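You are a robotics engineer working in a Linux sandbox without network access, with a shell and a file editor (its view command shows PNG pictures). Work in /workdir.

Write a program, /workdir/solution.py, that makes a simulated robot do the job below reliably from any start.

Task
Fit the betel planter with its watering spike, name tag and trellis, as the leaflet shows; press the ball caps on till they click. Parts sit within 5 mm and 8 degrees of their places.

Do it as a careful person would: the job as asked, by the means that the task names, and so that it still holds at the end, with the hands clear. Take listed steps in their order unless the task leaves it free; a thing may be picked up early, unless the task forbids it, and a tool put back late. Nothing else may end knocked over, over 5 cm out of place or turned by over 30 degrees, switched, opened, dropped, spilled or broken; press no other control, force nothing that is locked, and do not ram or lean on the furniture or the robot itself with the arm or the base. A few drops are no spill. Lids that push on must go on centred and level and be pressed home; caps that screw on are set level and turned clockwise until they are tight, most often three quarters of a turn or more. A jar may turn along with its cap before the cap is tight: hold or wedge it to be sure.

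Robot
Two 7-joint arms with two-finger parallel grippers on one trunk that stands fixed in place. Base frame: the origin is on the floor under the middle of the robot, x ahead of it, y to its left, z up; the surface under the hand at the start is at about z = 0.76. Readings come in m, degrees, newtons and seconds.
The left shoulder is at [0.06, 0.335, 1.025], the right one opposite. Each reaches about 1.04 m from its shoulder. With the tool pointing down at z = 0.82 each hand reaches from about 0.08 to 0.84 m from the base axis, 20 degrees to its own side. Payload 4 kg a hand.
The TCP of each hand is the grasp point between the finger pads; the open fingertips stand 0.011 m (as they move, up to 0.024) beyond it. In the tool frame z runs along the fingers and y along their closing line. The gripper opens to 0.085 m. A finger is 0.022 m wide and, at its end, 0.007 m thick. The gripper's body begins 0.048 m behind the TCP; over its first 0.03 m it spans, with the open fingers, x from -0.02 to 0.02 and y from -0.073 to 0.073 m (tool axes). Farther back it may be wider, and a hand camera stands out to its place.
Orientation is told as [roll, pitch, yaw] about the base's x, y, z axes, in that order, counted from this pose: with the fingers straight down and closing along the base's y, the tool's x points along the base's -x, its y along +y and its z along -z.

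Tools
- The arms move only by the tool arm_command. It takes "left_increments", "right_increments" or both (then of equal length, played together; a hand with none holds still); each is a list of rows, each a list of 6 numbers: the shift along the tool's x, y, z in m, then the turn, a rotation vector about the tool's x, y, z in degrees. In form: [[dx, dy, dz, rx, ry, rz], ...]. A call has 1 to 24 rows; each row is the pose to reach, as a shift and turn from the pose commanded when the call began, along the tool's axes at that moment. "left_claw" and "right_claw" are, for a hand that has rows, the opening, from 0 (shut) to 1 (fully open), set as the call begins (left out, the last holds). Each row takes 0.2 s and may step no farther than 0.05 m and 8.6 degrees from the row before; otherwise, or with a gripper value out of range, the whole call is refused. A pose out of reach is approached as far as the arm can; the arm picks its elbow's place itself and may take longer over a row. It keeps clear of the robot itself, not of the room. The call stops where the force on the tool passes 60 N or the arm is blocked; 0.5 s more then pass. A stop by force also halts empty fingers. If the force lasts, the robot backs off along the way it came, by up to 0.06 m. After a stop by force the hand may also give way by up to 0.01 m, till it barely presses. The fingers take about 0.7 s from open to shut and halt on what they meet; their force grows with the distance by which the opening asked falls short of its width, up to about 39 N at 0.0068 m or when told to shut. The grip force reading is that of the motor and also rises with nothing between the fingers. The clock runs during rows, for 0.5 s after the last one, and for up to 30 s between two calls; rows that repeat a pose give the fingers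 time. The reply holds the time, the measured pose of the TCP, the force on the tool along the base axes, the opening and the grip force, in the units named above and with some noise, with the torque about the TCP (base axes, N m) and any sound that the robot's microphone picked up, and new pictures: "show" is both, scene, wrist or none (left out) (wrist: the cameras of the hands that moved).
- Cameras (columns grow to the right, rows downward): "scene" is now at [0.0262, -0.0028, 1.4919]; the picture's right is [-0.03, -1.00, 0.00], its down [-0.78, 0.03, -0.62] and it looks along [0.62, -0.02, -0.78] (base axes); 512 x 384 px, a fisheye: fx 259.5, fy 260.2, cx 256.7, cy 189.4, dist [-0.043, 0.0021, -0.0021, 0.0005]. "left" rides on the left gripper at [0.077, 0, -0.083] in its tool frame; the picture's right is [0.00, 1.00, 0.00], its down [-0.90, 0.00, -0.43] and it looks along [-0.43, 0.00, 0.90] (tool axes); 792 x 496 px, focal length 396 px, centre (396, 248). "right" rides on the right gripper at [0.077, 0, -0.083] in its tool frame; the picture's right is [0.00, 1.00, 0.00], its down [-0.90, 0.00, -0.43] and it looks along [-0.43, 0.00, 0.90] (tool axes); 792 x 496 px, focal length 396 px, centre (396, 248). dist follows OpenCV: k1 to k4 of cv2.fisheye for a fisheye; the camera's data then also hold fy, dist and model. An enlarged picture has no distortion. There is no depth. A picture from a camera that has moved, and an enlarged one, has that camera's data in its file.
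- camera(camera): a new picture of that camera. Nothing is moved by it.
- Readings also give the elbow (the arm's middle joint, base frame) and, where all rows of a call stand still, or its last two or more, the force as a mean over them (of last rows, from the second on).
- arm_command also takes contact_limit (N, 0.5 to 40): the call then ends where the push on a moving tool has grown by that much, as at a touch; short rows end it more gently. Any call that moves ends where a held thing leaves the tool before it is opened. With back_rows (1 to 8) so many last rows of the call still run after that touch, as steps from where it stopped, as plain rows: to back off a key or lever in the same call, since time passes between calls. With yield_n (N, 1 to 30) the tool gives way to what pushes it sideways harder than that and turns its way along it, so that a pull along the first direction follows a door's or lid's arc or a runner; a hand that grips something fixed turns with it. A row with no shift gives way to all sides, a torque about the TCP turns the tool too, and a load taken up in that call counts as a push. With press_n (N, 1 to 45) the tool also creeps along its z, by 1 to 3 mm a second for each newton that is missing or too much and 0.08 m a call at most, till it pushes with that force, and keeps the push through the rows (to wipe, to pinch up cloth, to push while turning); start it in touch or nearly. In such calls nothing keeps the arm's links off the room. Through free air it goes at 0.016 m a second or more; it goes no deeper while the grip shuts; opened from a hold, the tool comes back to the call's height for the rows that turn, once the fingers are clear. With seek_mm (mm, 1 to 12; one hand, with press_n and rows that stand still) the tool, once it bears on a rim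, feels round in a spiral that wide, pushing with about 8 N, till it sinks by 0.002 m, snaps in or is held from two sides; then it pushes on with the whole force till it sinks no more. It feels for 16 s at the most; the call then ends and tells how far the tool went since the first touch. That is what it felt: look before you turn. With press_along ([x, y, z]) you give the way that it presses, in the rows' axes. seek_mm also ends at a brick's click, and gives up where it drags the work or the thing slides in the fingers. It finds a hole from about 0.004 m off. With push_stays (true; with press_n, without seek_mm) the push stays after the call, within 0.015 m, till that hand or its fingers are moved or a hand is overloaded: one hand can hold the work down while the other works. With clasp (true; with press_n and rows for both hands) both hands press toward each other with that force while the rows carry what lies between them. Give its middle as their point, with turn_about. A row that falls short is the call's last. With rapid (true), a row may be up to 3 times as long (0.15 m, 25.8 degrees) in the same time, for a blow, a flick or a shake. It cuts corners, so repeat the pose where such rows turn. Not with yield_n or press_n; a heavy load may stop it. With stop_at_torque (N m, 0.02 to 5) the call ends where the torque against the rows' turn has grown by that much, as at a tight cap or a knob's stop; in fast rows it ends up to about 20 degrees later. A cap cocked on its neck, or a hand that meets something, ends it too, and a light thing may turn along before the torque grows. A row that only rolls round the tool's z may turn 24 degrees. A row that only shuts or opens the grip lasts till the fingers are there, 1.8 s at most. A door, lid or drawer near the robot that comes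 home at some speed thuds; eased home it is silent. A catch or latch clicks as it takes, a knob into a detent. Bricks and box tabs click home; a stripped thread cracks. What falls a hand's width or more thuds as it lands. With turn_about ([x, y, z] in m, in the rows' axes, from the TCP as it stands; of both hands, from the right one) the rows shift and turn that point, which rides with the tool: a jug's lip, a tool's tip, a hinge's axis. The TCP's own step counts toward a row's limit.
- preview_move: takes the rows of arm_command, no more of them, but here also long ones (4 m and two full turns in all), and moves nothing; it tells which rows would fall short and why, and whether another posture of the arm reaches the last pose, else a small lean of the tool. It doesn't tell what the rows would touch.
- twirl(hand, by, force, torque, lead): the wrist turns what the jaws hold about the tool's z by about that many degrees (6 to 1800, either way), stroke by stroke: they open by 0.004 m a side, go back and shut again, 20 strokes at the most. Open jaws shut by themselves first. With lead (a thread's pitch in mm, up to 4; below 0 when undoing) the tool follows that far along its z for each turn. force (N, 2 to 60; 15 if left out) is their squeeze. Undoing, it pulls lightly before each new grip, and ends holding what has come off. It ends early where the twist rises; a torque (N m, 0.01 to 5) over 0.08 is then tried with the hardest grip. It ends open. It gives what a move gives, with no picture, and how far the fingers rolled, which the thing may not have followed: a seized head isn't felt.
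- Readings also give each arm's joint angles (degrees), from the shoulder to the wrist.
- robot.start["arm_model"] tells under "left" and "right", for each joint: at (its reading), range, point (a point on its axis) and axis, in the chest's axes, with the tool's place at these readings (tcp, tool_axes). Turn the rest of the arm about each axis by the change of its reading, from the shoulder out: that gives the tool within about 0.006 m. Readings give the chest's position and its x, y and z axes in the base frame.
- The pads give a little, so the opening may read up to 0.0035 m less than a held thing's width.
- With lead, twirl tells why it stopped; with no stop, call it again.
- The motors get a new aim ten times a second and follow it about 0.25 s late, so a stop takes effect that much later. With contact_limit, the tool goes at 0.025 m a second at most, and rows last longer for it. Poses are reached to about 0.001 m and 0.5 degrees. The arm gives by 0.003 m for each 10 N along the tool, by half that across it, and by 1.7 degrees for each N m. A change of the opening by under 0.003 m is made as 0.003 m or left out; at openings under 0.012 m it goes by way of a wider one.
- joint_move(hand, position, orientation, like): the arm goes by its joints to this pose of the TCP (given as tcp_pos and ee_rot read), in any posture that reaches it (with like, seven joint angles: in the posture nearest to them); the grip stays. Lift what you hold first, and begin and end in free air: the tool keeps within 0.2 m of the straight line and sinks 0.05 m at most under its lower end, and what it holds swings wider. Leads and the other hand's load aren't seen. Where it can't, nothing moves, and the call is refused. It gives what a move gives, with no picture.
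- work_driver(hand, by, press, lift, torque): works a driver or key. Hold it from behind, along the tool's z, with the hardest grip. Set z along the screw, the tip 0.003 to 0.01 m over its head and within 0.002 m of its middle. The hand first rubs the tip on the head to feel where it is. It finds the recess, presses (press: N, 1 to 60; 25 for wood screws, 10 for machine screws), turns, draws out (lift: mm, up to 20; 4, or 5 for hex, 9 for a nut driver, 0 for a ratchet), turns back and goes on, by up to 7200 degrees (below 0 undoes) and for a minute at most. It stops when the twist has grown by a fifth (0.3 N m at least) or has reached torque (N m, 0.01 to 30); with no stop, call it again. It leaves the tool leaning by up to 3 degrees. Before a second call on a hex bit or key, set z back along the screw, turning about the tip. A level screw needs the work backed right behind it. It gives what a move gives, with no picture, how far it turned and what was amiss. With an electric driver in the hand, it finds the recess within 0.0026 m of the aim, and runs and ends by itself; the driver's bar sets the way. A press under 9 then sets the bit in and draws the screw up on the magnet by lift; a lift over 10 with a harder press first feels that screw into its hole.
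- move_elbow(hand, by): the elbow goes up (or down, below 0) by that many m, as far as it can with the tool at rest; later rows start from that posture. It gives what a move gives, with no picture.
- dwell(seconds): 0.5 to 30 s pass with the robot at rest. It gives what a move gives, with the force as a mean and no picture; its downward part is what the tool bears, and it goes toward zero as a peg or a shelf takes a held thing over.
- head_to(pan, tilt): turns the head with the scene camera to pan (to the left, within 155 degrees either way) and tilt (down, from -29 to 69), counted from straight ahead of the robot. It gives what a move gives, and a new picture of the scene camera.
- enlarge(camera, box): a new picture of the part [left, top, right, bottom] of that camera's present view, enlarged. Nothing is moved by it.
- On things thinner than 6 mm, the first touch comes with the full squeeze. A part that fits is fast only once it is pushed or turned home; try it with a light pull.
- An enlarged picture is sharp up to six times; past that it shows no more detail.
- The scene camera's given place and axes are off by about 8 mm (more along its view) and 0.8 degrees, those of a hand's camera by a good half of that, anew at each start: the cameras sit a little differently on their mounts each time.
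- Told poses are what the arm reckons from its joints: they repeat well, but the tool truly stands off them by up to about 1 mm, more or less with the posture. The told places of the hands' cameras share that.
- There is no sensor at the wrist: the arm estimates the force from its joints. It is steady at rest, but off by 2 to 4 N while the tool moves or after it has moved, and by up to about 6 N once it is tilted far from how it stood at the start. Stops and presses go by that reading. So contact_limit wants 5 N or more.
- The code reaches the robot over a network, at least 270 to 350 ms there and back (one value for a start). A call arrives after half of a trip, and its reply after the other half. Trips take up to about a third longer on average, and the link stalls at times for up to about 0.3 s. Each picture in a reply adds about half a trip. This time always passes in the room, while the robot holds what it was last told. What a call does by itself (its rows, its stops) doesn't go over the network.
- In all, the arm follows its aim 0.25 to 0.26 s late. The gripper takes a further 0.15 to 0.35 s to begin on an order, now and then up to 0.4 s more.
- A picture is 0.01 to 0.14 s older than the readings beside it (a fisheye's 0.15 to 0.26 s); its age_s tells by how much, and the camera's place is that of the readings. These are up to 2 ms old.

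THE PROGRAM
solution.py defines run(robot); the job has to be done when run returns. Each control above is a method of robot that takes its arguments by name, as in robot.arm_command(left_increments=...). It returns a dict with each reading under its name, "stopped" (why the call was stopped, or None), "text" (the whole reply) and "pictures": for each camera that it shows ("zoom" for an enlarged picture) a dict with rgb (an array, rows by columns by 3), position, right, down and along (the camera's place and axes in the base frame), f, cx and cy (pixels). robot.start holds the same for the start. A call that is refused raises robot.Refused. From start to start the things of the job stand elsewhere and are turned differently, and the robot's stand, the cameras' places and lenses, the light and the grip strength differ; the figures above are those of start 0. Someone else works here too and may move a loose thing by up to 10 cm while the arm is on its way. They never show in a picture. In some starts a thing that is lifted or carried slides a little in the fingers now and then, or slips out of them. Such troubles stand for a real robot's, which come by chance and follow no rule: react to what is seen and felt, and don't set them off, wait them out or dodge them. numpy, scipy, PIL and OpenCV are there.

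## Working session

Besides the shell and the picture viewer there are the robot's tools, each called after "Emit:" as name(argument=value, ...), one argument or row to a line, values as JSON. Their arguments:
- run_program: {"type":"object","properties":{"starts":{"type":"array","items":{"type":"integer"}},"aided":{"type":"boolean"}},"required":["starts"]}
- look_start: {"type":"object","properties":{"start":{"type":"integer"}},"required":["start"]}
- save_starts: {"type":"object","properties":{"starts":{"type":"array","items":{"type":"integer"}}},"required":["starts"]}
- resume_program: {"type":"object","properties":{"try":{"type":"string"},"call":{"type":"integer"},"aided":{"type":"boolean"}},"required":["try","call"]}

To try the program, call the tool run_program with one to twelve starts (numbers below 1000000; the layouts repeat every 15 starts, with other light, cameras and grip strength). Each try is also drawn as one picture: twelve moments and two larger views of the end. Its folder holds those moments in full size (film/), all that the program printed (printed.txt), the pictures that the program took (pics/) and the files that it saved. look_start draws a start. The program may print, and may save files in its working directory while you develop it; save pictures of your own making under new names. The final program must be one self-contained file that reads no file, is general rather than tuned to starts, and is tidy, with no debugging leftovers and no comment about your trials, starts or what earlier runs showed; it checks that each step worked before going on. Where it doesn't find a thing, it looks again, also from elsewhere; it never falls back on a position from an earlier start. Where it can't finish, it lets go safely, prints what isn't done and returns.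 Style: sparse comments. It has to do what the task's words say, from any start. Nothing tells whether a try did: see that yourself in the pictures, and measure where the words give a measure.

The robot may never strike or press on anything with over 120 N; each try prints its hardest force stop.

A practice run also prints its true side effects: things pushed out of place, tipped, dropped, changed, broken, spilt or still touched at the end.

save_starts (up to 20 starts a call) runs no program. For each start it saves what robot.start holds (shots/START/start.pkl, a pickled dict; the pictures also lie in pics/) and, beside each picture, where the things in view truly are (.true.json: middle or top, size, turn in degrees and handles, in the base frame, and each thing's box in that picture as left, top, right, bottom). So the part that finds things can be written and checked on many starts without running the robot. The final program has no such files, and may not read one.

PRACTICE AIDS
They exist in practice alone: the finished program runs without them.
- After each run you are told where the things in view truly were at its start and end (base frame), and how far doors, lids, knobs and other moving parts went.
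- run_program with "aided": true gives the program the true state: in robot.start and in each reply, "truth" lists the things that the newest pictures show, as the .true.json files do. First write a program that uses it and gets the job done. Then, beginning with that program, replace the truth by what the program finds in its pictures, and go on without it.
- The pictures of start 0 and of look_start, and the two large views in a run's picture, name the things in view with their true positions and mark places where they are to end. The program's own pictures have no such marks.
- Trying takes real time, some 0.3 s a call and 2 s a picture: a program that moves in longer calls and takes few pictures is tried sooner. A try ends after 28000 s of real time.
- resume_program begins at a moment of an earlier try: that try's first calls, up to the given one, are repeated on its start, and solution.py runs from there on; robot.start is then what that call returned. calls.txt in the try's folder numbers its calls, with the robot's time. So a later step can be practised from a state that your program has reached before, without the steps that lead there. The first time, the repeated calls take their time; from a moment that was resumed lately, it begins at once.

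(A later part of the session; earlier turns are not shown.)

```bash
cd /workdir && cat src/d_*.py
```

```text
# ---------------------------------------------------------------- the arms

FULLY_OPEN = 0.085
BRUSH = -2 * MM  # room that is accepted as a last resort


def ways(poses, backs, ups):
    """For each pose: itself drawn back along the tool by each of backs, then raised by each of ups."""
    return np.stack([poses @ offset(z=-b / MM) for b in backs] + [shifted(poses, UP * u) for u in ups], 1)


class Hold:
    """A part between the pads: grip is its pose in the hand as last seen, anchor as it was known best."""

    def __init__(self, kind, grip, width):
        self.kind, self.grip, self.anchor, self.width = kind, grip, grip, width

    def part(self, hand):
        return Thing(self.kind, hand @ self.grip)


class Chain:
    """One arm's joints, evaluated for many postures at once."""

    SEEDS = np.radians([[0, 30, -30, 85, 10, 65, roll] for roll in (-110, 0, 110)]
                       + [[0, 50, -30, 90, 30, -50, roll] for roll in (-90, 90)]
                       + [[0, 60, -70, 90, *wrist, roll] for wrist in ((100, 60), (-80, -60)) for roll in (-90, 90)])

    def __init__(self, start, name):
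        model, chest = start['arm_model'][name], frame(start['chest position'], np.array(start['chest axes']).T)
        self.side = 1 if name == 'left' else -1
        self.at, (self.low, self.high) = np.radians(model['at']), np.radians(model['range']).T
        self.point, self.axis = apply(chest, model['point']), unit(np.array(model['axis']) @ chest[:3, :3].T)
        self.tool = chest @ frame(model['tcp'], Rotation.from_matrix(np.array(model['tool_axes']).T).as_matrix())
        self.wrist = apply(inv(self.tool), self.point[5])
        self.span = norm(self.point[3] - self.point[1]) + norm(self.point[5] - self.point[3])
        self.skew = cross(np.eye(3)[None], self.axis[:, None])

    def forward(self, q):
        """The tool's poses, and each joint's point and axis."""
        R, t, points, axes = np.tile(np.eye(3), (len(q), 1, 1)), np.zeros((len(q), 3)), [], []
        for a, point, axis, K in zip((q - self.at).T[..., None, None], self.point, self.axis, self.skew):
            points.append(R @ point + t)
            axes.append(R @ axis)
            R = R @ (np.eye(3) + np.sin(a) * K + (1 - np.cos(a)) * (K @ K))
            t = points[-1] - R @ point
        T = np.tile(np.eye(4), (len(q), 1, 1))
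        T[:, :3, :3], T[:, :3, 3] = R, t
        return T @ self.tool, np.stack(points, 1), np.stack(axes, 1)

    def solve(self, goals, q, steps, comfort=0.0):
        """Postures for the goals from q on, and their degrees to spare (below zero if out of reach).

        With comfort, the spare joint is used to keep off the joints' ends and the elbow up.
        """
        for i in range(steps + 1):
            T, P, A = self.forward(q)
            e = np.c_[goals[:, :3, 3] - T[:, :3, 3], 0.3 * rotvec(goals[:, :3, :3] @ T[:, :3, :3].swapaxes(1, 2))]
            spare = np.minimum(q - self.low, self.high - q)
            if i == steps:
                spare[:, 3] = np.minimum(spare[:, 3], q[:, 3] - 0.3)
                return q, np.where(norm(e) < MM, spare.min(1) / DEG, -90)
            J = np.concatenate([cross(A, T[:, None, :3, 3] - P), 0.3 * A], 2).swapaxes(1, 2)
            weighted = np.clip(spare / 0.15, 0.03, 1)[..., None] * J.swapaxes(1, 2)
            inverse = weighted @ np.linalg.inv(J @ weighted + 3e-4 * np.eye(6))
            dq = inverse @ (e / np.maximum(norm(e) / 0.15, 1)[:, None])[..., None]
            if comfort and i < steps - 4:
                wish = np.exp((self.low - q) / 0.3) - np.exp((q - self.high) / 0.3)
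                wish[:, :3] += cross(A[:, :3], P[:, 3:4] - P[:, :3]) @ [0, 0.3 * self.side, 0.6]
                dq += comfort * (np.eye(7) - inverse @ J) @ wish[..., None]
            q = np.clip(q + dq[..., 0].clip(-0.5, 0.5), self.low, self.high)

    def within_reach(self, goals):
        return norm(goals[..., :3, :3] @ self.wrist + goals[..., :3, 3] - self.point[1]) < self.span

    def easiest(self, goals):
        n = len(self.SEEDS)
        q, spare = self.solve(np.repeat(goals, n, 0), np.tile(self.SEEDS, (len(goals), 1)), 26, 0.4)
        strain = np.abs(q - self.SEEDS[1]) @ [2, 2, 2, 0, 5, 2, 1] - np.minimum(spare, 22)
        return q.reshape(-1, n, 7)[np.arange(len(goals)), strain.reshape(-1, n).argmin(1)]


class Arm:
    def __init__(self, robot, name, world):
        self.robot, self.name, self.world, self.reply = robot, name, world, robot.start
        self.chain, self.aim = Chain(robot.start, name), self.pose
        self.camera = Camera(robot.start['pictures'][name], self.pose)
        self.hold, self.sounds = None, ''

    @property
    def pose(self):
        R = Rotation.from_euler('xyz', self.reply[self.name + '_ee_rot'], degrees=True).as_matrix()
        return frame(self.reply[self.name + '_tcp_pos'], R @ FINGERS_DOWN)

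    @property
    def q(self):
        return np.radians(self.reply[self.name + '_joint angles'])

    @property
    def gap(self):
        return float(np.clip(self.reply[self.name + '_finger_gap'], 0, FULLY_OPEN))

    def view_from(self, hand, picture=None):
        view = View(self.camera, hand, self.gap, picture)
        if self.hold:
            view.held = [self.hold.part(hand)]
        return view

    def call(self, control, **arguments):
        reply = getattr(self.robot, control)(**arguments)
        self.sounds += ''.join(line for line in reply['text'].splitlines() if 'heard' in line)
        return reply

    def command(self, rows, **options):
        self.reply = self.call('arm_command', **{self.name + '_increments': rows}, **options)

    def look(self):
        picture = self.call('camera', camera=self.name)['pictures'][self.name]
        return self.view_from(told_pose(picture) @ inv(self.camera.on_hand), picture)

    def jaws(self, gap):
        self.command([[0] * 6], **{self.name + '_claw': float(min(gap / FULLY_OPEN, 1))})

    def press_down(self, force):
        self.command([[0] * 6] * 7, press_n=force, press_along=(-self.pose[2, :3]).tolist())
        self.aim = self.pose
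        return self.reply['stopped']

    def line(self, *goals, step=0.03, **options):
        """Straight moves through the goals; returns why they were stopped, if they were."""
        poses = []
        for a, b in zip((self.aim, *goals), goals):
            n = 1 + int(max(norm(b[:3, 3] - a[:3, 3]) / step, angle(a, b) / 5))
            turned = rotvec(a[:3, :3].T @ b[:3, :3])
            poses += [frame(a[:3, 3] + s * (b - a)[:3, 3], a[:3, :3] @ turn(s * turned)) for s in np.arange(1, n + 1) / n]
        for i in range(0, len(poses), 24):
            moves = inv(self.aim) @ np.array(poses[i:i + 24])
            self.command(np.c_[moves[:, :3, 3], rotvec(moves[:, :3, :3]) / DEG].tolist(), **options)
            self.aim = poses[i:i + 24][-1]
            stopped = self.reply['stopped'] or ('out of reach' in self.reply['text'] and 'out of reach')
            if stopped:
                log('stopped', stopped[:60], (self.pose - self.aim)[:3, 3] / MM, self.reply[self.name + '_force'])  #dev
                self.aim = self.pose
                return stopped
        return None

    def move(self, *goals, **options):
        stopped = self.line(*goals, **options)
        if stopped:
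            raise Failed(f'the {self.name} arm was stopped: {stopped}')

    @property
    def balls(self):
        load = [self.hold.part(np.eye(4)).surface] if self.hold else []
        return np.vstack([hand_balls(self.gap), *(np.c_[P, np.full(len(P), MM)] for P in load)])

    def forearm_room(self, q):
        joints = self.chain.forward(q)[1]
        P = joints[:, 3:4] + (joints[:, 5:6] - joints[:, 3:4]) * np.linspace(0, 1, 6)[:, None]
        return clearance(P, 0.06, self.world.things, self.world.table).min(1)

    def postures(self, ways, room):
        """Cost and joint angles for working along each way: a row of nearby poses with that much room."""
        cost, q = np.full(len(ways), np.inf), np.zeros((len(ways), 7))
        free, n = np.flatnonzero((room > BRUSH) & self.chain.within_reach(ways).all(1)), ways.shape[1]
        if len(free):
            q[free] = self.chain.easiest(ways[free, 0])
            along, spare = self.chain.solve(ways[free].reshape(-1, 4, 4), np.repeat(q[free], n, 0), 10, 0.2)
            spare = np.where(self.forearm_room(along) > 0.01, spare, -90).reshape(-1, n).min(1)
            cost[free] = np.where(spare > 3, (np.maximum(30 - spare, 0) / 18) ** 2
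                                  + (np.maximum(10 - room[free] / MM, 0) / 7) ** 2 + 9 * (room[free] < 0.8 * MM), np.inf)
        return cost, q

    def posture(self, goal, near):
        return self.chain.solve(goal[None], near[None], 12, 0.2)[0][0]

    def hops(self, a, b, stride):
        """Postures from a to b, so close together that the tool goes nearly straight between them."""
        start, middle, end = self.chain.forward(np.linspace(a, b, 3))[0][:, :3, 3]
        bulge = norm(middle - (start + end) / 2)
        return np.linspace(a, b, 2 + int(max(np.abs(b - a).max() / (stride * DEG), np.sqrt(bulge / 0.02))))[1:]

    def travel(self, goal, q):
        """Goes by the joints to the pose goal in posture q, by a way that touches nothing."""
        for margin, stride in ((0.025, 70), (0.014, 30), (0.006, 15)):
            corners = self.route(q, margin)
            if corners is None:
                continue
            way = np.vstack([self.hops(a, b, stride) for a, b in zip(corners, corners[1:])])
            log('travel', self.name, round(margin / MM), len(corners) - 1, len(way), ((q - self.q) / DEG).round(), (q / DEG).round())  #dev
            try:
                for pose, posture in zip([*self.chain.forward(way)[0][:-1], goal], way):
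                    self.hop(pose, posture)
                return
            except self.robot.Refused:
                log('REFUSED', (self.q / DEG).round(), (posture / DEG).round())  #dev
                if np.abs(q - self.q).max() < 20 * DEG:
                    return self.move(goal)
        raise NoWay(f'the {self.name} arm has no free way')

    def hop(self, goal, q):
        orientation = Rotation.from_matrix(goal[:3, :3] @ FINGERS_DOWN).as_euler('xyz', degrees=True)
        self.reply = self.call('joint_move', hand=self.name, position=goal[:3, 3].tolist(),
                               orientation=orientation.tolist(), like=(q / DEG).tolist())
        self.aim = self.pose if self.reply['stopped'] else goal
        if np.abs(self.q - q).max() > 12 * DEG: log('POSTURE OFF', ((self.q - q) / DEG).round(), (q / DEG).round())  #dev
        if self.reply['stopped']:
            raise Failed(f'the {self.name} arm was stopped: {self.reply["stopped"]}')

    def route(self, goal, margin):
        """The postures at the corners of the shortest way to the posture goal that keeps this margin, if any."""
        ends, balls = np.array([self.q, goal]), self.balls

        def room(q):
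            T = self.chain.forward(q)[0]
            return np.minimum(self.world.room(T, balls), self.forearm_room(q)), T[:, :3, 3]

        def free(a, b):
            free_room, places = room(np.linspace(a, b, 3 + int(np.abs(b - a).max() / (1.5 * DEG))))
            needed = np.minimum(end_room - 2 * MM + 0.2 * norm(places[:, None] - end_places), margin).min(1)
            over_table = not self.hold or places[:, 0].min() > min(end_places[:, 0].min(), 0.5) - 0.08
            return over_table and (free_room > needed).all()

        end_room, end_places = room(ends)
        if free(*ends):
            return ends
        lifts = [(x, 0, z) for z in (0, 0.05, 0.1, 0.17, 0.25, 0.33) for x in (0, -0.09, -0.2)]
        mids = np.repeat(np.vstack([np.linspace(*ends, 4), self.chain.SEEDS[:3]]), len(lifts), 0)
        goals = shifted(self.chain.forward(mids)[0], np.tile(lifts, (7, 1)))
        backed = ways(self.chain.forward(ends)[0], (0.05, 0.1, 0.16), ()).reshape(-1, 4, 4)
        vias, spare = self.chain.solve(np.vstack([goals, backed]), np.vstack([mids, np.repeat(ends, 3, 0)]), 12, 0.2)
        via_room, places = room(vias)
        nodes = np.vstack([ends, vias[(spare > 0) & (via_room > 0.01) & (places[:, 0] > 0.25)]])
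        length = np.abs(nodes[:, None] - nodes).max(2) + 0.2 * norm(nodes[:, None] - nodes) + 0.2
        is_free = functools.cache(lambda a, b: free(nodes[a], nodes[b]))
        while True:
            total, after = dijkstra(length, indices=1, return_predecessors=True)
            if np.isinf(total[0]) or is_free.cache_info().currsize > 400:
                return None
            path = [0]
            while path[-1] != 1:
                path.append(after[path[-1]])
            blocked = next((leg for leg in zip(path, path[1:]) if not is_free(*sorted(leg))), None)
            if blocked is None:
                return nodes[path]
            length[blocked] = length[blocked[::-1]] = np.inf

    def visit(self, goals, penalty=0.0):
        """Travels to the best of the poses that it can get to; False if there is none."""
        goals = np.array(goals)
        cost, q = self.postures(goals[:, None], self.world.room(goals, self.balls) - 0.012)
        cost += penalty + 0.2 * np.abs(q - self.q).max(1)
        for i in np.argsort(cost)[:3]:
            if np.isfinite(cost[i]):
                with contextlib.suppress(NoWay):
                    self.travel(goals[i], q[i])
                    return True
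        return False
```

```bash
cd /workdir && sed -n 1,380p src/e_job.py
```

```text
# ---------------------------------------------------------------- the table


class World:
    """What is known of the table. keep_out holds spaces that the arms avoid but that hide nothing."""

    def __init__(self):
        self.table = 0.76
        self.fixed, self.loose, self.mounted = {}, [], []
        self.keep_out = {'unknown': Thing('unknown', frame((0.38, 0, self.table)))}

    @property
    def solids(self):
        return [*self.fixed.values(), *self.loose, *self.mounted]

    @property
    def things(self):
        return [*self.solids, *self.keep_out.values()]

    def room(self, hands, balls, ignoring=None):
        P = balls[:, :3] @ hands[..., :3, :3].swapaxes(-1, -2) + hands[..., None, :3, 3]
        return clearance(P, balls[:, 3], [t for t in self.things if t is not ignoring], self.table).min(-1)

    def put_planter(self, pose):
        if 'planter' not in self.fixed:
            self.fixed.update(planter=Thing('planter', pose), plant=Thing('plant', pose))
        change = pose @ inv(self.fixed['planter'].pose)
        for thing in (self.fixed['planter'], self.fixed['plant'], *self.mounted):
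            thing.pose = change @ thing.pose

    def find(self, kind, views, count=1):
        levels = [self.table + {'planter': 0, 'rack': 0, 'rung': 14}.get(kind, 5) * MM]
        others = [thing for thing in self.solids if kind in PARTS or thing.kind != kind]
        if kind == 'planter':
            others = self.loose
        found = find(kind, views, others, self.table, levels, count, lambda p: 0.33 < p[0] < 1 and abs(p[1]) < 0.85)
        if kind in PARTS and len(found) < count:
            planter = self.fixed['planter']
            found += find(kind, views, others + found, self.table, [self.table + 78 * MM], count - len(found),
                          lambda p: norm(p - planter.centre) < 0.14)
        log('find', kind, *[f'{t.support:.2f} {(t.centre / MM).round(1)} t{np.arccos(t.pose[2, 2].clip(-1, 1)) / DEG:.0f}' for t in found])  #dev
        return found

    def count(self, kind):
        return sum(part.kind == kind and part.sure for part in self.loose + self.mounted)

    def gone(self, thing, views):
        """True if the views should show the thing and do not, or if it was only a guess."""
        if sum(len(view.outline(thing, self.solids)[0]) for view in views) < 40:
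            return False
        others = [other for other in self.solids if other is not thing]
        support = fit(Thing(thing.kind, thing.pose), views, others, (2, 2, 2, 1, 1, 2), reach=3 * MM)
        if support < 0.55: log('gone?', thing.kind, support)  #dev
        return support < 0.45 or not thing.sure

    def take_stock(self, views, in_hand=None):
        """Checks the things that the views should show, and looks in them for those that are missing."""
        if 'planter' not in self.fixed or self.gone(self.fixed['planter'], views):
            for planter in self.find('planter', views):
                self.put_planter(planter.pose)
        if 'planter' not in self.fixed:
            return
        if 'rack' not in self.fixed or self.gone(self.fixed['rack'], views):
            self.fixed.update(('rack', rack) for rack in self.find('rack', views))
        self.loose = [part for part in self.loose if not self.gone(part, views)]
        for kind, count in PARTS.items():
            missing = count - self.count(kind) - (kind == in_hand)
            if missing > 0:
                self.loose += self.find(kind, views, missing)
        canes = [[part.pose[:3, 3] for part in self.loose if part.kind == kind and part.pose[2, 2] > 0.98]
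                 for kind in ('long cane', 'short cane')]
        if len(canes[0]) == len(canes[1]) == 2:
            back, front = np.mean(canes, 1)
            heading = spin(np.arctan2(*(back - front)[1::-1]) / DEG - 90)
            self.fixed['stand'] = Thing('stand', frame((*(back + front)[:2] / 2, self.table)) @ heading
                                        @ offset(*-np.mean(STAND_PEGS, 0)))

    def on_brink(self, part):
        """True for a part that lies on the cane board, so near its edge that a jolt would roll it off."""
        if 'stand' not in self.fixed:
            return False
        x, y, z = np.abs(apply(inv(self.fixed['stand'].pose), part.centre)) / MM
        return z > 15 and -8 < max(x - 150, y - 110) < 3

    def free_ground(self, P, margin):
        """True if the ground is level and free at the points P and that far round them."""
        P = P[:, None] + margin * np.array([spin(a)[:3, 0] * r / 4 for a in range(0, 360, 30) for r in range(1, 5)])
        # The bare table is trusted only in the row of the planter and the boards.
        trusted = P[..., 2].min() > self.table + 4 * MM or (np.abs(P[..., :2] - (0.6, 0)) < (0.12, 0.45)).all()
        return (trusted and clearance(P - 2 * MM * UP, 0, self.solids, self.table).max() < 0
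                and clearance(P + 6 * MM * UP, 0, self.things, self.table).min() > 5 * MM)

    def laybys(self, part):
        """Some places to lay the part down at: the rails for a rung, then the roomy and near ones."""
        if part.kind == 'rung' and 'rack' in self.fixed:
            others = [other for other in self.loose if other is not part]
            rails = [self.fixed['rack'].pose @ offset(0, y, 19.5) @ turned for y in (-10, -70) for turned in turns('rung')]
            yield Layby([pose for pose in rails if clearance(Thing('rung', pose).surface, 0, others, 0).min() > 0.015])
        grid = itertools.product(np.arange(0.52, 0.75, 0.03), np.arange(-0.6, 0.61, 0.03), (0, 8 * MM))
        spots = sorted(np.array(list(grid)) + self.table * UP, key=lambda spot: norm(spot - part.centre))
        for margin in (0.05, 0.03, 0.015):
            choices = ([pose for pose in lying_poses(part.kind, spot)
                        if self.free_ground(Thing(part.kind, pose).surface[::7] * (1, 1, 0) + spot * UP, margin)]
                       for spot in spots if self.free_ground(spot[None], margin))
            yield from map(Layby, itertools.islice(filter(None, choices), 0, 13, 6))


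class Seat:
    """A part's place: depth under the mouths, which are (thing, point on it in mm).

    The part is let go at one of the heights shy above its place; the tag slides home where the leaves bar the hand.
    """

    def __init__(self, kind, depth, *mouths):
        self.kind, self.depth, self.mouths = kind, depth * MM, mouths
        heights = {'tag': [-1, 12, 20, 26], 'spike': [-1, 14], 'cap': [1.5]}.get(kind, [-1])
        self.shy = MM * np.array([height for height in heights if height < 0.65 * depth])
        self.part, self.clicked = Thing(kind, self.pose), False

    @property
    def entries(self):
        return np.array([apply(thing.pose, np.array(point) * MM) for thing, point in self.mouths])

    @property
    def pose(self):
        entries = self.entries
        along = entries[1] - entries[0] if len(entries) == 2 else self.mouths[0][0].pose[:3, 0]
        return frame(entries.mean(0) - UP * self.depth) @ spin(np.arctan2(along[1], along[0]) / DEG)

    @property
    def poses(self):
        return self.pose @ turns(self.kind)

    def misfit(self, pose):
        """How far a part in that pose is above its place and beside it, at its worst foot."""
        feet = apply(pose, [(x * MM, 0, 0) for x in (PEGS if self.kind == 'rung' else [0])])
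        d = feet[:, None] - (self.entries - UP * self.depth)
        return d[..., 2].mean(1).max(), norm(d[..., :2]).min(1).max()


class Layby:
    """Poses in which a part may be laid down, to be taken again."""

    depth, shy = 0.0, np.zeros(1)

    def __init__(self, poses):
        self.poses = np.reshape(poses, (-1, 4, 4))


def lying_poses(kind, spot):
    """The ways to lay a part down at a spot; a rung that was taken on edge is set down so that it tips over."""
    tilt = {'spike': 73, 'cap': 96}.get(kind, 90)
    attitudes = {'tag': [(90, 0), (-90, 0)], 'rung': [(0, 0), (55, 0), (-55, 0)]}.get(kind, [(0, tilt), (0, -tilt)])
    shape = SHAPES[kind]
    for R in (resting_axes(*attitude, yaw) for attitude in attitudes for yaw in range(0, 360, 30)):
        yield frame(spot + UP * (1.5 * MM + shape.height(R)), R) @ frame(-shape.centre)


# ---------------------------------------------------------------- the job

# Per kind, the ways to grip it: the place between the pads (closing along its y), the width in mm, and a cost.
GRIPS = {
    'spike': [(offset(z=56), 36, 0), (offset(z=21), 15.6, 3)],
    'tag': [(offset(x, 0, 68 + abs(x) / 3), 4, abs(x) / 20) for x in (0, -10, 10, -18, 18)]
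           + [(offset(z=68) @ spin(90), 46, 5)],
    'long cane': [(offset(z=99), 17, 0), (offset(z=60), 17, 2)],
    'short cane': [(offset(z=60), 17, 0)],
    'rung': [(offset(x, 0, 4), 22, abs(x) / 25) for x in (0, -40, 40)],
    'cap': [(offset(z=20.5), 22.6, 0)],
}
# More ways, good only for getting a part out of an awkward place.
SPARE_GRIPS = {
    'spike': [],
    'tag': [(offset(z=z) @ spin(90), 12, 6) for z in (14, 38)],
    'long cane': [(offset(z=z), 17, 3) for z in (8, 30, 80)] + [(offset(z=134), 9, 4)],
    'short cane': [(offset(z=z), 17, 3) for z in (8, 32)] + [(offset(z=83), 9, 4)],
    'rung': [(offset(x, 0, 4), 22, 3) for x in (-88, -64, 64, 88)]
            + [(offset(x, 0, 4) @ spin(90, EX), 8, 5) for x in (-50, 0, 50)],
    'cap': [(offset(z=6), 17, 3), (offset(z=15.5) @ spin(90, EX), 31, 3)],
}
# How far in mm the fingertips reach past that place, how far it lies off the pads' middle, and a cost.
BITES = [(12, 0, 0), (8, 0, 0.3), (6, 5, 0.7), (6, -5, 0.7), (5, 0, 1), (2.5, 0, 2.5), (2, 6, 3), (2, -6, 3),
         (0, 0, 4), (0, 10, 4), (0, -10, 4)]
OPEN_TO_TAKE, OPEN_TO_LEAVE, LIFT = 14 * MM, 8 * MM, 55 * MM

Plan = collections.namedtuple('Plan', 'cost arm part pose hand width q goal')
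Placing = collections.namedtuple('Placing', 'pose shy q')


def grasps(kind, spare):
    """(cost, the hand's pose on the part, the width between the pads)."""
    grips = GRIPS[kind] + SPARE_GRIPS[kind] * spare
    for (place, width, cost), tilt, (past, off, shallow) in itertools.product(grips, range(-180, 180, 10), BITES):
        # The pads have to reach past a round part's axis, at a pinch only with one corner.
        corner = past * abs(np.sin(tilt * DEG)) + (11 - abs(off)) * abs(np.cos(tilt * DEG))
        if past > 4 or not SHAPES[kind].round.all() or (spare and corner > 3.5):
            hidden_foot = 'cane' in kind and 28 < tilt < 58
            hand = place @ hand_pose((0, 0, 0), 0, tilt) @ offset(off, 0, past - finger_reach(width * MM) / MM)
            yield cost + shallow + hidden_foot + abs(tilt - 5) / 35, hand, width * MM


def nudges(kind):
    """Shifts in mm at which a part is lowered till it finds its opening, the likeliest first."""
    step, spread = ((4, 0.6), (2.2, 1.2)) if kind == 'tag' else ((2, 2), (2.5, 1.3))
    grid = np.array(list(itertools.product(range(-4, 5), repeat=2))) * step
    return grid[np.argsort(norm(grid / spread))[:17]]


class Job:
    def __init__(self, robot):
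        self.world = World()
        self.left, self.right = self.arms = [Arm(robot, name, self.world) for name in ('left', 'right')]
        self.arm, self.seats, self.doubt = self.right, [], None

    # ------------------------------------------------------------ looking

    def park(self):
        side = self.arm.chain.side
        if not self.arm.visit([hand_pose((0.3, 0.58 * side, self.world.table + 0.34), 55 * side, 5)]):
            raise NoWay(f'the {self.arm.name} arm cannot be moved aside')

    def use(self, arm):
        if arm is not self.arm:
            self.park()
            self.arm = arm

    def tour(self, arm):
        self.use(arm)
        arm.jaws(FULLY_OPEN)
        side, views = arm.chain.side, []
        for x, y, z, heading, tilt in ((0.52, 0.47, 0.33, 70, 5), (0.62, 0.42, 0.33, 0, 25), (0.55, 0.28, 0.3, -15, 55),
                                       (0.62, 0.1, 0.33, 0, 25), (0.6, 0.2, 0.3, -80, 5)):
            goals = [hand_pose((x, y * side, self.world.table + z + up), heading * side, tilt) for up in (0, 0.07, 0.13)]
            if arm.visit(goals, np.arange(3)):
                views.append(arm.look())
        return views

    def survey(self):
        world, views = self.world, []
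        for arm in self.arms:
            views += self.tour(arm)
            arm.camera.white = white_balance([view for view in views if view.camera is arm.camera])
        pairs = common_marks(views)
        world.table = calibrate([arm.camera for arm in self.arms], pairs, world.table)
        world.take_stock(views)
        for y in (0, 0.25, -0.25):
            if 'planter' not in world.fixed:
                world.take_stock(self.look_at(np.array([0.68, y, world.table]), 0.45))
        if 'planter' not in world.fixed:
            raise Failed('the planter is not to be seen')
        planter = world.fixed['planter'].pose[:3, 3]
        leaflet = leaflet_pose(pairs, world.table, planter[0] + 0.12)
        if leaflet is None:
            leaflet = frame(planter + 0.16 * EX) @ spin(25, EY)
        log('leaflet', leaflet[:3, 3], leaflet[:3, 0])  #dev
        world.keep_out = {'leaflet': Thing('leaflet', leaflet),
                          'clutter': Thing('clutter', frame((max(leaflet[0, 3] + 0.12, 0.95), 0, world.table)))}

    def look_at(self, point, distance, slant=0):
        """Pictures of a point from three sides: from above, or with slant more from the side."""
        arm, views = self.arm, []
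        if not arm.hold and arm.gap < 0.04:
            arm.jaws(0.05)
        towards = np.arctan2(point[1] - 0.33 * arm.chain.side, point[0]) / DEG
        for heading, tilt in ((-30, 40), (0, 12), (30, 40)):
            goals, penalty = [], []
            for turned, tilted, farther in itertools.product((0, -25, 25), (0, 15, 30), (0, 0.08, 0.16)):
                hand = hand_pose(point, towards + heading + turned, tilt + abs(slant - tilted))
                camera = hand @ arm.camera.on_hand
                goals.append(shifted(hand, point - camera[:3, 3] - (distance + farther) * camera[:3, 2]))
                penalty.append(abs(turned) / 25 + tilted / 15 + farther / 0.08)
            if arm.visit(goals, np.array(penalty)):
                views.append(arm.look())
        return views

    def sights(self, marks, hover, q):
        """For each (thing, point), a pose left and one right of hover from which the camera sees it well."""
        arm, side, chosen = self.arm, hover[:3, 1], []
        shifts = np.array([s * side + ahead * cross(side, UP) + up * UP for s in (-0.06, -0.035, 0.035, 0.06)
                           for ahead in np.arange(-0.16, 0.13, 0.04) for up in (0, 0.04, 0.08)])
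        way = np.stack([shifted(np.tile(hover, (len(shifts), 1, 1)), shifts * s) for s in (1, 0.8, 0.6, 0.4, 0.2)], 1)
        room = self.world.room(way, arm.balls)
        postures, spare = arm.chain.solve(way[:, 0], np.tile(q, (len(way), 1)), 12, 0.2)
        usable = np.flatnonzero((room.min(1) > 2 * MM) & (room[:, 0] > 6 * MM) & (spare > 3))
        for thing, point in marks:
            worth = np.zeros(len(shifts))
            for i in usable:
                view = arm.view_from(way[i, 0])
                view.fingers[:, 3] += 3 * MM
                P = view.outline(thing, self.world.solids, [GREEN, WOOD] if arm.hold else None)[0]
                worth[i] = (norm(P - point) < 0.022).sum() / (1 + (norm(shifts[i]) / (0.14 if arm.hold else 0.07)) ** 2)
            for half in np.split(np.arange(len(shifts)), 2):
                if worth[half].max() > 3:
                    chosen.append(half[worth[half].argmax()])
        log('sights', *[(shifts[i] / MM).round() for i in chosen])  #dev
        return [(way[i, 0], postures[i]) for i in dict.fromkeys(chosen)] or [(hover, q)]

    def look_round(self, marks, hover, q):
        """Goes toward hover and takes pictures of the marks from beside it."""
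        arm, views = self.arm, []
        for pose, posture in self.sights(marks, hover, arm.posture(hover, q)):
            if views:
                arm.move(hover, pose)
            else:
                arm.travel(pose, posture)
            views.append(arm.look())
        return views

    def look_held(self):
        """Renews where the held part's foot points; it may have sunk and tipped between the pads."""
        hold, view, solids = self.arm.hold, self.arm.look(), self.world.solids
        view.held, taken, side = [], view.hand @ hold.anchor, view.hand[:3, 1]
        ahead = unit(cross(side, UP))
        pads = frame(apply(view.hand, 12 * MM * UP), np.stack([ahead, side, cross(ahead, side)], 1))

        def fitted(slide, slack):
            part = Thing(hold.kind, pads @ slide @ inv(pads) @ taken)
            support = fit(part, [view], solids, slack, 3 * MM, pivot=pads)
            log('in hand', support, (part.pose - taken)[:3, 3] @ pads[:3, :3] / MM, rotvec(part.pose[:3, :3] @ taken[:3, :3].T) @ pads[:3, :3] / DEG)  #dev
            return support * len(np.unique(view.project(view.outline(part, solids)[0]) // 4, axis=0)), part.pose

        proof, pose = fitted(np.eye(4), (0.2, 1.5, 0.2, 0.3 if hold.kind == 'tag' else 0.7, 0.2, 0.7))
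        # A cap lies in the fingers' shadow and a tag is seen edge on: their outlines cannot tell a slide.
        if hold.kind not in ('cap', 'tag'):
            better, slid = max((fitted(offset(z=-4) @ spin(tipped, EY), (0.3, 1.5, 2, 0.7, 1.5, 0.7))
                                for tipped in (0, -3, 3)), key=lambda found: found[0])
            if better > 1.13 * proof:
                log('SLID', better / max(proof, 1), (slid - taken)[:3, 3] @ pads[:3, :3] / MM, rotvec(slid[:3, :3] @ taken[:3, :3].T) @ pads[:3, :3] / DEG)  #dev
                pose = slid
        shot(view, [Thing(hold.kind, pose)], solids, 'held', anchor=hold.anchor)  #dev
        hold.grip = inv(view.hand) @ shifted(pose, UP * (taken - pose)[2, 3])

    def check(self, seat, views):
        """Looks for the part at its seat; True if it sits there. One that is hung up there counts as loose."""
        world, found = self.world, []
        world.mounted = [part for part in world.mounted if part is not seat.part]
        for high in np.arange(0, seat.depth + 5 * MM, 9 * MM):
            part = Thing(seat.kind, shifted(seat.pose, UP * high))
            fit(part, views, world.solids, (2, 2, 3, 2, 2, 2))
            found.append((fit(part, views, world.solids, (1, 1, 1, 1, 1, 1), reach=2 * MM) - high * 2, part))
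        support, part = max(found, key=lambda f: f[0])
        high, aside = seat.misfit(part.pose)
        log('SEATED', seat.kind, support, high / MM, aside / MM)  #dev
        for view in views: shot(view, [part], world.solids, 'seated')  #dev
        if support > 0.4 and -8 * MM < high < 5 * MM and aside < 4.5 * MM:
            seat.part.pose = seat.pose
            world.mounted.append(seat.part)
            return True
        if support > 0.3 and len(views) > 1 and refine(part, views, world.solids) > 0.5:
            world.loose.append(part)
        seat.clicked = False
        return False

    def clear_up(self, seat):
        """Looks again where something was not as expected, and everywhere if a part is still missing."""
        world, doubt, hold = self.world, self.doubt, self.arm.hold
        world.keep_out['seat'] = Thing(seat.kind, seat.pose)
        try:
            if doubt is not None and norm((doubt - seat.part.centre)[:2]) < 0.15 and not hold:
                self.check(seat, self.look_at(world.keep_out['seat'].centre, 0.3, 30))
            if doubt is not None and seat.part not in world.mounted:
                world.take_stock(self.look_at(np.r_[doubt[:2], world.table + 0.03], 0.38), hold and hold.kind)
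            self.doubt = None
            for arm in sorted(self.arms, key=lambda arm: arm is not self.arm):
                if not hold and seat.part not in world.mounted and world.count(seat.kind) < PARTS[seat.kind]:
                    world.take_stock(self.tour(arm))
        finally:
            del world.keep_out['seat']

    # ------------------------------------------------------------ taking

    def placings(self, arm, target, grip, width, part=None, leeway=0.0):
        """Cost and posture for putting a part into each pose of the target, for each height of letting go."""
        seated, ups = target.poses @ inv(grip), target.depth + np.array([0.005, 0.02])
        way = np.vstack([np.concatenate([ways(shifted(seated, UP * shy), (0, 0.02, 0.05), ((target.depth - shy) / 2,)),
                                         ways(seated, (), ups)], 1) for shy in target.shy])
        near, room = arm.chain.within_reach(way).all(1), np.zeros(len(way))
        room[near] = self.world.room(way[near], hand_balls(width, width + OPEN_TO_LEAVE), part).min(1) + leeway
        cost, q = arm.postures(way, room)
        return cost + np.repeat(target.shy, len(seated)) / 0.02, q
```

```bash
cd /workdir && sed -n 381,721p src/e_job.py; cat src/z_dev.py; cat dev/build.py
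```

```text
    def plan(self, part, target):
        """The easiest way to take the part so that it can be put into the target; None if there is none."""
        world, best, poses = self.world, None, part.pose @ turns(part.kind)
        options = [(cost + 8 * max(-part.centre[1] * arm.chain.side, 0), arm, hand, width)
                   for cost, hand, width in grasps(part.kind, isinstance(target, Layby)) for arm in self.arms]
        for cost, arm, hand, width in sorted(options, key=lambda option: option[0]):
            if best and cost + 0.8 > best.cost:
                break
            way = ways(poses @ hand, (0, 0.015, 0.035, 0.06, 0.1), (0.025, LIFT))
            room = np.where(arm.chain.within_reach(way).all(1), world.room(way[:, 0], hand_balls(width), part), -1)
            free = room > BRUSH
            if free.any():
                room[free] = np.minimum(room[free], world.room(way[free], hand_balls(width + OPEN_TO_TAKE)).min(1))
            if room.max() <= BRUSH or (best and cost + 9 * (room.max() < 0.8 * MM) > best.cost):
                continue
            placing, q_there = self.placings(arm, target, inv(hand), width, part)
            if np.isinf(placing).all():
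                continue
            taking, q = arm.postures(way, room)
            total = cost + (taking + 0.2 * np.abs(q - arm.q).max(1))[:, None] + placing
            total += 0.4 * np.abs(q[:, None] - q_there).max(2)
            if total.min() < (best.cost if best else np.inf):
                start, goal = divmod(total.argmin(), len(placing))
                best = Plan(total.min(), arm, part, poses[start], hand, width, q[start], goal)
        return best

    def confirm(self, plan, views):
        """Renews the pose of the part that is about to be taken; it has to lie much as planned."""
        part, planned = plan.part, Thing(plan.part.kind, plan.pose)
        others = [thing for thing in self.world.solids if thing is not part]
        part.close_ups = part.close_ups[-3:] + views
        refine(part, part.close_ups, others)
        support = fit(Thing(part.kind, part.pose), views[-1:], others, (0.2,) * 6, reach=2 * MM)
        log('before taking', support, (part.centre - planned.centre) / MM, np.arccos(part.pose[2, 2].clip(-1, 1)) / DEG)  #dev
        for view in views: shot(view, [part], others, 'take')  #dev
        if support < 0.4:
            self.world.loose.remove(part)
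            self.doubt = planned.centre
            raise Failed(f'the {part.kind} is not where it was')
        part.sure |= support > 0.6
        if norm(part.centre - planned.centre) > 8 * MM or norm(part.pose[2, :3] - plan.pose[2, :3]) > 8 * DEG:
            raise Failed(f'the {part.kind} lies otherwise than was thought')

    def take(self, plan):
        _, arm, part, part.pose, hand, width, q, _ = plan
        log('PLAN', part.kind, plan.cost, arm.name, 'tilt', np.arctan2(hand[0, 2] + hand[1, 2], -hand[2, 2]) / DEG, 'at', (hand[:3, 3] / MM).round(), 'tool', (part.pose @ hand)[:3, 2])  #dev
        self.use(arm)
        arm.jaws(width + OPEN_TO_TAKE)
        above = part.pose @ hand @ offset(z=-100)
        self.confirm(plan, self.look_round([(part, (part.pose @ hand @ offset(z=12))[:3, 3])], above, q))
        arm.move(above, part.pose @ hand @ offset(z=-55))
        self.confirm(plan, [arm.look()])
        self.world.loose.remove(part)
        self.doubt = part.centre
        # For a flat tag the fingertips go right down to the ground.
        goal = shifted(part.pose @ hand, -1.5 * MM * UP * (np.ptp(part.surface[:, 2]) < 6 * MM))
        arm.line(goal, step=5 * MM, contact_limit=8)
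        if norm((arm.pose - goal)[:3, 3]) < 3 * MM:
            arm.jaws(0)
        log('gap', arm.gap / MM, width / MM)  #dev
        if abs(arm.gap - width) > min(3 * MM, width / 2):
            arm.jaws(width + OPEN_TO_TAKE)
            arm.line(goal @ offset(z=-80))
            raise Failed(f'the {part.kind} was not caught')
        arm.hold, self.doubt = Hold(part.kind, inv(arm.pose) @ part.pose, width), None
        arm.move(shifted(goal, UP * LIFT), step=0.012)

    def detour(self, part, targets):
        """A plan that takes the part to a layby, if possible one from which it can go on to a target, and that layby."""
        first = None
        for layby in self.world.laybys(part):
            for _ in range(min(len(layby.poses), 6)):
                if not (plan := self.plan(part, layby)):
                    break
                pose, layby.poses = layby.poses[plan.goal], np.delete(layby.poses, plan.goal, 0)
                if not targets or any(self.plan(Thing(part.kind, pose), target) for target in targets):
                    return plan, Layby(pose)
                first = first or (plan, Layby(pose))
        return first

    def move_aside(self, part, targets=()):
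        """Lays the part down where it is free and easy to take; False if there is no way to."""
        detour = self.detour(part, targets)
        if detour:
            self.take(detour[0])
            self.lay_down(detour[1])
        return bool(detour)

    def fetch(self, seat):
        """Takes a part for the seat; one that lies awkwardly is only put down better."""
        world, targets = self.world, [seat]
        parts = [part for part in world.loose if part.kind == seat.kind]
        if not parts:
            raise Lost(f'no loose {seat.kind} is to be seen')
        parts.sort(key=lambda part: norm(part.centre - seat.pose[:3, 3]) - part.sure)
        # A fallen tag offers only its edges; back in its holder it can be taken by its faces.
        if seat.kind == 'tag' and parts[0].pose[2, 2] < 0.7 and 'rack' in world.fixed:
            targets.insert(0, Seat('tag', 30, (world.fixed['rack'], (*TAG_HOLDER, 38))))
        for target, part in itertools.product(targets, parts):
            if plan := self.plan(part, target):
                self.take(plan)
                if target is not seat:
                    self.insert(target)
                    self.release()
                return
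        if not any(self.move_aside(part, targets) for part in parts):
            self.doubt = parts[0].centre
            raise Lost(f'the {seat.kind} cannot be reached')

    # ------------------------------------------------------------ placing

    def holding(self):
        arm = self.arm
        if arm.hold and arm.gap < arm.hold.width - min(4 * MM, arm.hold.width / 2):
            log('DROPPED', arm.gap / MM)  #dev
            arm.hold, self.doubt = None, arm.pose[:3, 3]
        return arm.hold is not None

    def release(self):
        arm = self.arm
        width, arm.hold, self.doubt = arm.hold.width, None, arm.hold.part(arm.pose).centre
        arm.jaws(width + OPEN_TO_LEAVE)
        arm.move(arm.aim @ offset(z=-50), step=0.015)

    def easiest_placing(self, target):
        """Which of the target's poses the held part is best put into, from what height, in what posture; or None."""
        arm = self.arm
        for leeway in (0, 3 * MM):
            cost, q = self.placings(arm, target, arm.hold.anchor, arm.hold.width, leeway=leeway)
            cost += 0.5 * np.abs(q - arm.q).max(1)
            if np.isfinite(cost.min()):
                shy, pose = divmod(cost.argmin(), len(target.poses))
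                return Placing(pose, target.shy[shy], q[cost.argmin()])
        return None

    def lay_down(self, *laybys):
        arm = self.arm
        for layby in itertools.chain(laybys, self.world.laybys(arm.hold.part(arm.pose))):
            if len(layby.poses) and (placing := self.easiest_placing(layby)):
                goal = layby.poses[placing.pose] @ inv(arm.hold.grip)
                above = shifted(goal, 0.03 * UP)
                log('LAY DOWN', goal[:3, 3], layby.poses[placing.pose][:3, 2])  #dev
                with contextlib.suppress(NoWay):
                    arm.travel(above, arm.posture(above, placing.q))
                    arm.line(goal, step=4 * MM, contact_limit=8)
                    return self.release()
        raise NoWay(f'the {arm.hold.kind} cannot be laid down')

    def measure(self, seat, views):
        """Renews the poses of the things that bear the seat."""
        world = self.world
        for thing, _ in seat.mouths:
            seen, others = Thing(thing.kind, thing.pose), [t for t in world.solids if t is not thing]
            if thing.kind == 'planter':
                fit(seen, views, others, (5, 5, 2, 0.2, 0.2, 3), reach=7 * MM)
                support = fit(seen, views, others, (1.5, 1.5, 1.5, 0.1, 0.1, 1), reach=2 * MM, only=[GREEN])
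            else:
                fit(seen, views, others, (4, 4, 1, 1, 1, 1), reach=7 * MM)
                support = fit(seen, views, others, (1, 1, 0.5, 0.5, 0.5, 1), reach=2 * MM)
            log('measure', thing.kind, support, (seen.centre - thing.centre) / MM, rotvec(seen.pose[:3, :3] @ thing.pose[:3, :3].T) / DEG)  #dev
            for view in views: shot(view, [seen], others, 'target')  #dev
            if support < 0.3:
                self.doubt = world.fixed['planter'].centre
                raise Failed(f'the {thing.kind} is not where it was')
            if thing.kind == 'planter':
                world.put_planter(seen.pose)
            else:
                thing.pose = seen.pose

    def insert(self, seat):
        """Aims the held part at its seat and lowers it, a little aside each time that it meets a rim."""
        arm, placing = self.arm, self.easiest_placing(seat)
        if not placing:
            raise NoWay(f'the {seat.kind} cannot be brought to its place')

        def above(height, nudge=(0, 0)):
            if not self.holding():
                raise Failed(f'the {seat.kind} slipped out')
            return shifted(seat.poses[placing.pose] @ offset(*nudge) @ inv(arm.hold.grip), UP * height)

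        log('place', above(0)[:3, 2], 'shy', placing.shy / MM)  #dev
        marks, clear = [(thing, entry) for (thing, _), entry in zip(seat.mouths, seat.entries)], seat.depth + 0.012
        self.measure(seat, self.look_round(marks, above(clear + 0.006), placing.q))
        arm.move(above(clear + 0.006), above(clear))
        self.look_held()
        arm.sounds = ''
        for nudge in nudges(seat.kind):
            arm.move(above(clear, nudge))
            arm.line(above(placing.shy, nudge), step=4 * MM, contact_limit=8)
            high = (arm.pose - above(0))[2, 3]
            log('INSERT', seat.kind, nudge, 'high', high / MM, (arm.pose - above(0))[:2, 3] / MM)  #dev
            if seat.depth - high > min(0.35 * seat.depth, 0.0115) or 'snap' in arm.sounds:
                return
            clear = max(high, seat.depth) + 5 * MM
            arm.move(shifted(arm.aim, UP * (clear - high)), step=0.01)
        arm.move(above(seat.depth + 0.02))
        raise Failed(f'the {seat.kind} does not go in')

    def place(self, seat):
        arm = self.arm
        self.insert(seat)
        self.release()
        seat.clicked = 'snap' in arm.sounds
        if not self.check(seat, [arm.look()]):
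            raise Failed(f'the {seat.kind} does not sit in its place')
        self.doubt = None

    def pressing(self, seat):
        """The best arm to press the cap, the hand's pose as it touches, and the posture."""
        tilts, headings = np.array(list(itertools.product((0, 15, 30, 45, 60, 75), range(-180, 180, 20)))).T
        # A tilted hand sets the lower edge of its fingertips on the cap's axis, so that the cap stays level.
        hands = np.array([hand_pose(seat.pose[:3, 3] + 32.5 * MM * UP, heading, tilt)
                          @ offset(min(tilt, 10), 0, -finger_reach(0) / MM) for tilt, heading in zip(tilts, headings)])
        way, options = ways(hands, (), (0, 0.02, 0.04)), []
        for arm in self.arms:
            cost, q = arm.postures(way, self.world.room(way, hand_balls(0), seat.part).min(1))
            cost += tilts / 15 + 0.3 * np.abs(q - arm.q).max(1) + (arm is not self.arm)
            options.append((cost.min(), arm, hands[cost.argmin()], q[cost.argmin()]))
        cost, *best = min(options, key=lambda option: option[0])
        log('PRESS', best[0].name, cost, best[1][:3, 2])  #dev
        if np.isinf(cost):
            raise NoWay('the cap cannot be reached from above')
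        return best

    def press(self, seat):
        """Presses the cap from above with shut fingers, harder each time, till it snaps on."""
        arm, touch, q = self.pressing(seat)
        self.use(arm)
        arm.jaws(0)
        cap, hover = Thing('cap', shifted(seat.pose, 1.5 * MM * UP)), shifted(touch, 0.04 * UP)
        views = self.look_round([(seat.part, seat.part.centre)], hover, q)
        self.doubt, arm.sounds = seat.pose[:3, 3], ''
        support = fit(cap, views, [t for t in self.world.solids if t is not seat.part], (3, 3, 0.5, 0.2, 0.2, 1), 6 * MM)
        log('press aim', support, (cap.pose - seat.pose)[:3, 3] / MM)  #dev
        for view in views: shot(view, [cap], [t for t in self.world.solids if t is not seat.part], 'press')  #dev
        if support < 0.3:
            raise Failed('the cap is not on its pin')
        arm.move(hover)
        for ahead in (0, 2 * MM, -2 * MM):
            aim = shifted(touch, (cap.centre - seat.part.centre) * [1, 1, 0] + ahead * cross(touch[:3, 1], UP))
            arm.move(shifted(aim, 8 * MM * UP), shifted(aim, 3 * MM * UP), step=0.01)
            for force in (10, 16, 22, 28, 33, 39, 45):
                stopped = arm.press_down(force)
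                log('press', force, (arm.pose - aim)[:3, 3] / MM, rotvec(arm.pose[:3, :3] @ aim[:3, :3].T) / DEG, arm.reply[arm.name + '_force'], stopped)  #dev
                if stopped or 'snap' in arm.sounds or norm((arm.pose - aim)[:3, 3]) > 7 * MM:
                    break
            arm.move(shifted(arm.aim, 10 * MM * UP), step=2 * MM)
            if 'snap' in arm.sounds:
                seat.clicked, self.doubt = True, None
                break
        arm.move(hover)
        if not seat.clicked:
            raise Failed('the cap did not click')

    # ------------------------------------------------------------ the whole

    def done(self, seat):
        return seat.part in self.world.mounted and (seat.clicked or seat.kind != 'cap')

    def mount(self, seat):
        world, trouble = self.world, None
        for _ in range(12):
            try:
                if self.holding() and trouble and self.doubt is None:
                    with contextlib.suppress(NoWay):
                        self.lay_down()
                if self.doubt is not None or world.count(seat.kind) < PARTS[seat.kind]:
                    self.clear_up(seat)
                if not self.holding() and seat.part not in world.mounted:
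                    trouble = self.fetch(seat)
                if self.holding():
                    self.place(seat)
                if seat.part in world.mounted and not self.done(seat):
                    self.press(seat)
            except Failed as failure:
                log('FAILED', failure)  #dev
                if isinstance(failure, Lost) and isinstance(trouble, Lost):
                    raise
                trouble = failure
            if self.done(seat):
                return
        raise trouble or Failed(f'the {seat.kind} cannot be taken the right way')

    def secure_caps(self):
        for cap in [part for part in self.world.loose if part.kind == 'cap' and self.world.on_brink(part)]:
            log('SECURE', cap.centre)  #dev
            with contextlib.suppress(Failed):
                self.move_aside(cap)
            if self.holding():
                self.lay_down()
            if self.doubt is not None:
                self.world.take_stock(self.look_at(np.r_[self.doubt[:2], self.world.table + 0.03], 0.38))
                self.doubt = None

    def assemble(self):
        world = self.world
        self.survey()
        planter = world.fixed['planter']
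        far_first = sorted(PEGS, key=lambda x: -x * planter.pose[0, 0])
        lower = [Seat('long cane', 25, (planter, (x, 0, 115))) for x in far_first]
        joints = [(seat.part, (0, 0, 143)) for seat in lower]
        upper = [Seat('short cane', 25, joint) for joint in joints]
        tips = [(seat.part, (0, 0, 89)) for seat in upper]
        self.seats = [Seat('spike', 35, (planter, (*SOCKET, 80))), Seat('tag', 40.5, (planter, (*SLOT, 80.5))),
                      *lower, Seat('rung', 33, *joints), *upper, Seat('rung', 19, *tips),
                      *(Seat('cap', 11, tip) for tip in tips)]
        for seat in self.seats:
            if seat is lower[0]:
                self.secure_caps()
            self.mount(seat)
        views = self.look_at(planter.pose[:3, 3] + 0.16 * UP, 0.42, 30)
        for seat in self.seats:
            for view in views: shot(view, [seat.part], world.solids, 'final')  #dev
            if world.gone(seat.part, views):
                self.doubt = seat.part.centre
                self.mount(seat)

    def finish(self):
        """Puts down what is still held and takes the hand away."""
        with contextlib.suppress(Failed):
            if self.holding():
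                self.lay_down()
        with contextlib.suppress(Failed):
            if self.holding():
                self.arm.line(shifted(self.arm.aim, -0.4 * UP), step=5 * MM, contact_limit=6)
                self.release()
        with contextlib.suppress(Failed):
            self.park()


def run(robot):
    robot = Logged(robot)  #dev
    job = Job(robot)
    try:
        job.assemble()
        print('DONE', robot.time)  #dev
    except Failed as failure:
        left = [seat.kind for seat in job.seats if not job.done(seat)]
        print(f'Not finished: {failure}. Not fitted: {", ".join(left) or "all parts"}.')
    job.finish()


import time as _time, pickle as _pickle, os as _os
np.set_printoptions(precision=2, suppress=True, linewidth=200)
_LOG = {'t': 0, 'n': 0, 'f': None, 'pic': {}, 'shots': 0, 'start': _time.time()}


def log(*a):
    if _LOG['f'] is None:
        _LOG['f'] = open('log.txt', 'w')
    a = [round(float(x), 2) if isinstance(x, (float, np.floating)) else x for x in a]
    print(f"[{_LOG['n']:3d} {_LOG['t']:5.0f}s]", *a, file=_LOG['f'], flush=True)


def shot(view, things, others, name, **extra):
    _LOG['shots'] += 1
    c = view.camera
    with open('shots.pkl', 'ab') as f:
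        _pickle.dump(dict(**extra, name=name, call=_LOG['n'], pic=view.serial, hand=view.hand, on_hand=c.on_hand, mount=c.mount, white=c.white,
                          f=view.f, middle=view.middle, fingers=view.fingers, things=[(t.kind, t.pose) for t in things],
                          held=[(t.kind, t.pose) for t in view.held if t not in things],
                          others=[(t.kind, t.pose) for t in others if t not in things]), f)


_look = Arm.look


def _logged_look(self):
    view = _look(self)
    n = _LOG['pic'][self.name] = _LOG['pic'].get(self.name, 0) + 1
    view.serial = (self.name, n)
    shot(view, [], self.world.solids, 'look')
    return view


Arm.look = _logged_look


class Logged:
    def __init__(self, robot):
        self.robot, self.start, self.Refused, self.time, self.truth = robot, robot.start, robot.Refused, 0, {}

    def __getattr__(self, name):
        def call(**kw):
            _LOG['n'] += 1
            r = getattr(self.robot, name)(**kw)
            self.time = _LOG['t'] = r.get('time', _LOG['t'])
            for line in r.get('text', '').split('\n'):
                if 'heard' in line:
                    log('  ', line)
            if r.get('truth'):
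                with open('truth.pkl', 'ab') as f:
                    _pickle.dump((_LOG['n'], r['truth']), f)
            with open('calls.pkl', 'ab') as f:
                _pickle.dump((_LOG['n'], name, {k: v for k, v in kw.items() if 'increments' not in k}, {k: v for k, v in r.items() if k not in ('pictures', 'truth')}), f)
            return r
        return call
import glob,sys,re
final=len(sys.argv)>1
src=''.join(open(f).read() for f in sorted(glob.glob('/workdir/src/[a-y]_*.py' if final else '/workdir/src/*.py')))
if final: src=''.join(l for l in src.splitlines(True) if not l.rstrip().endswith('#dev'))
compile(src,'solution.py','exec')
open('/workdir/solution.py','w').write(src); print(len(src.splitlines()),'lines')
```

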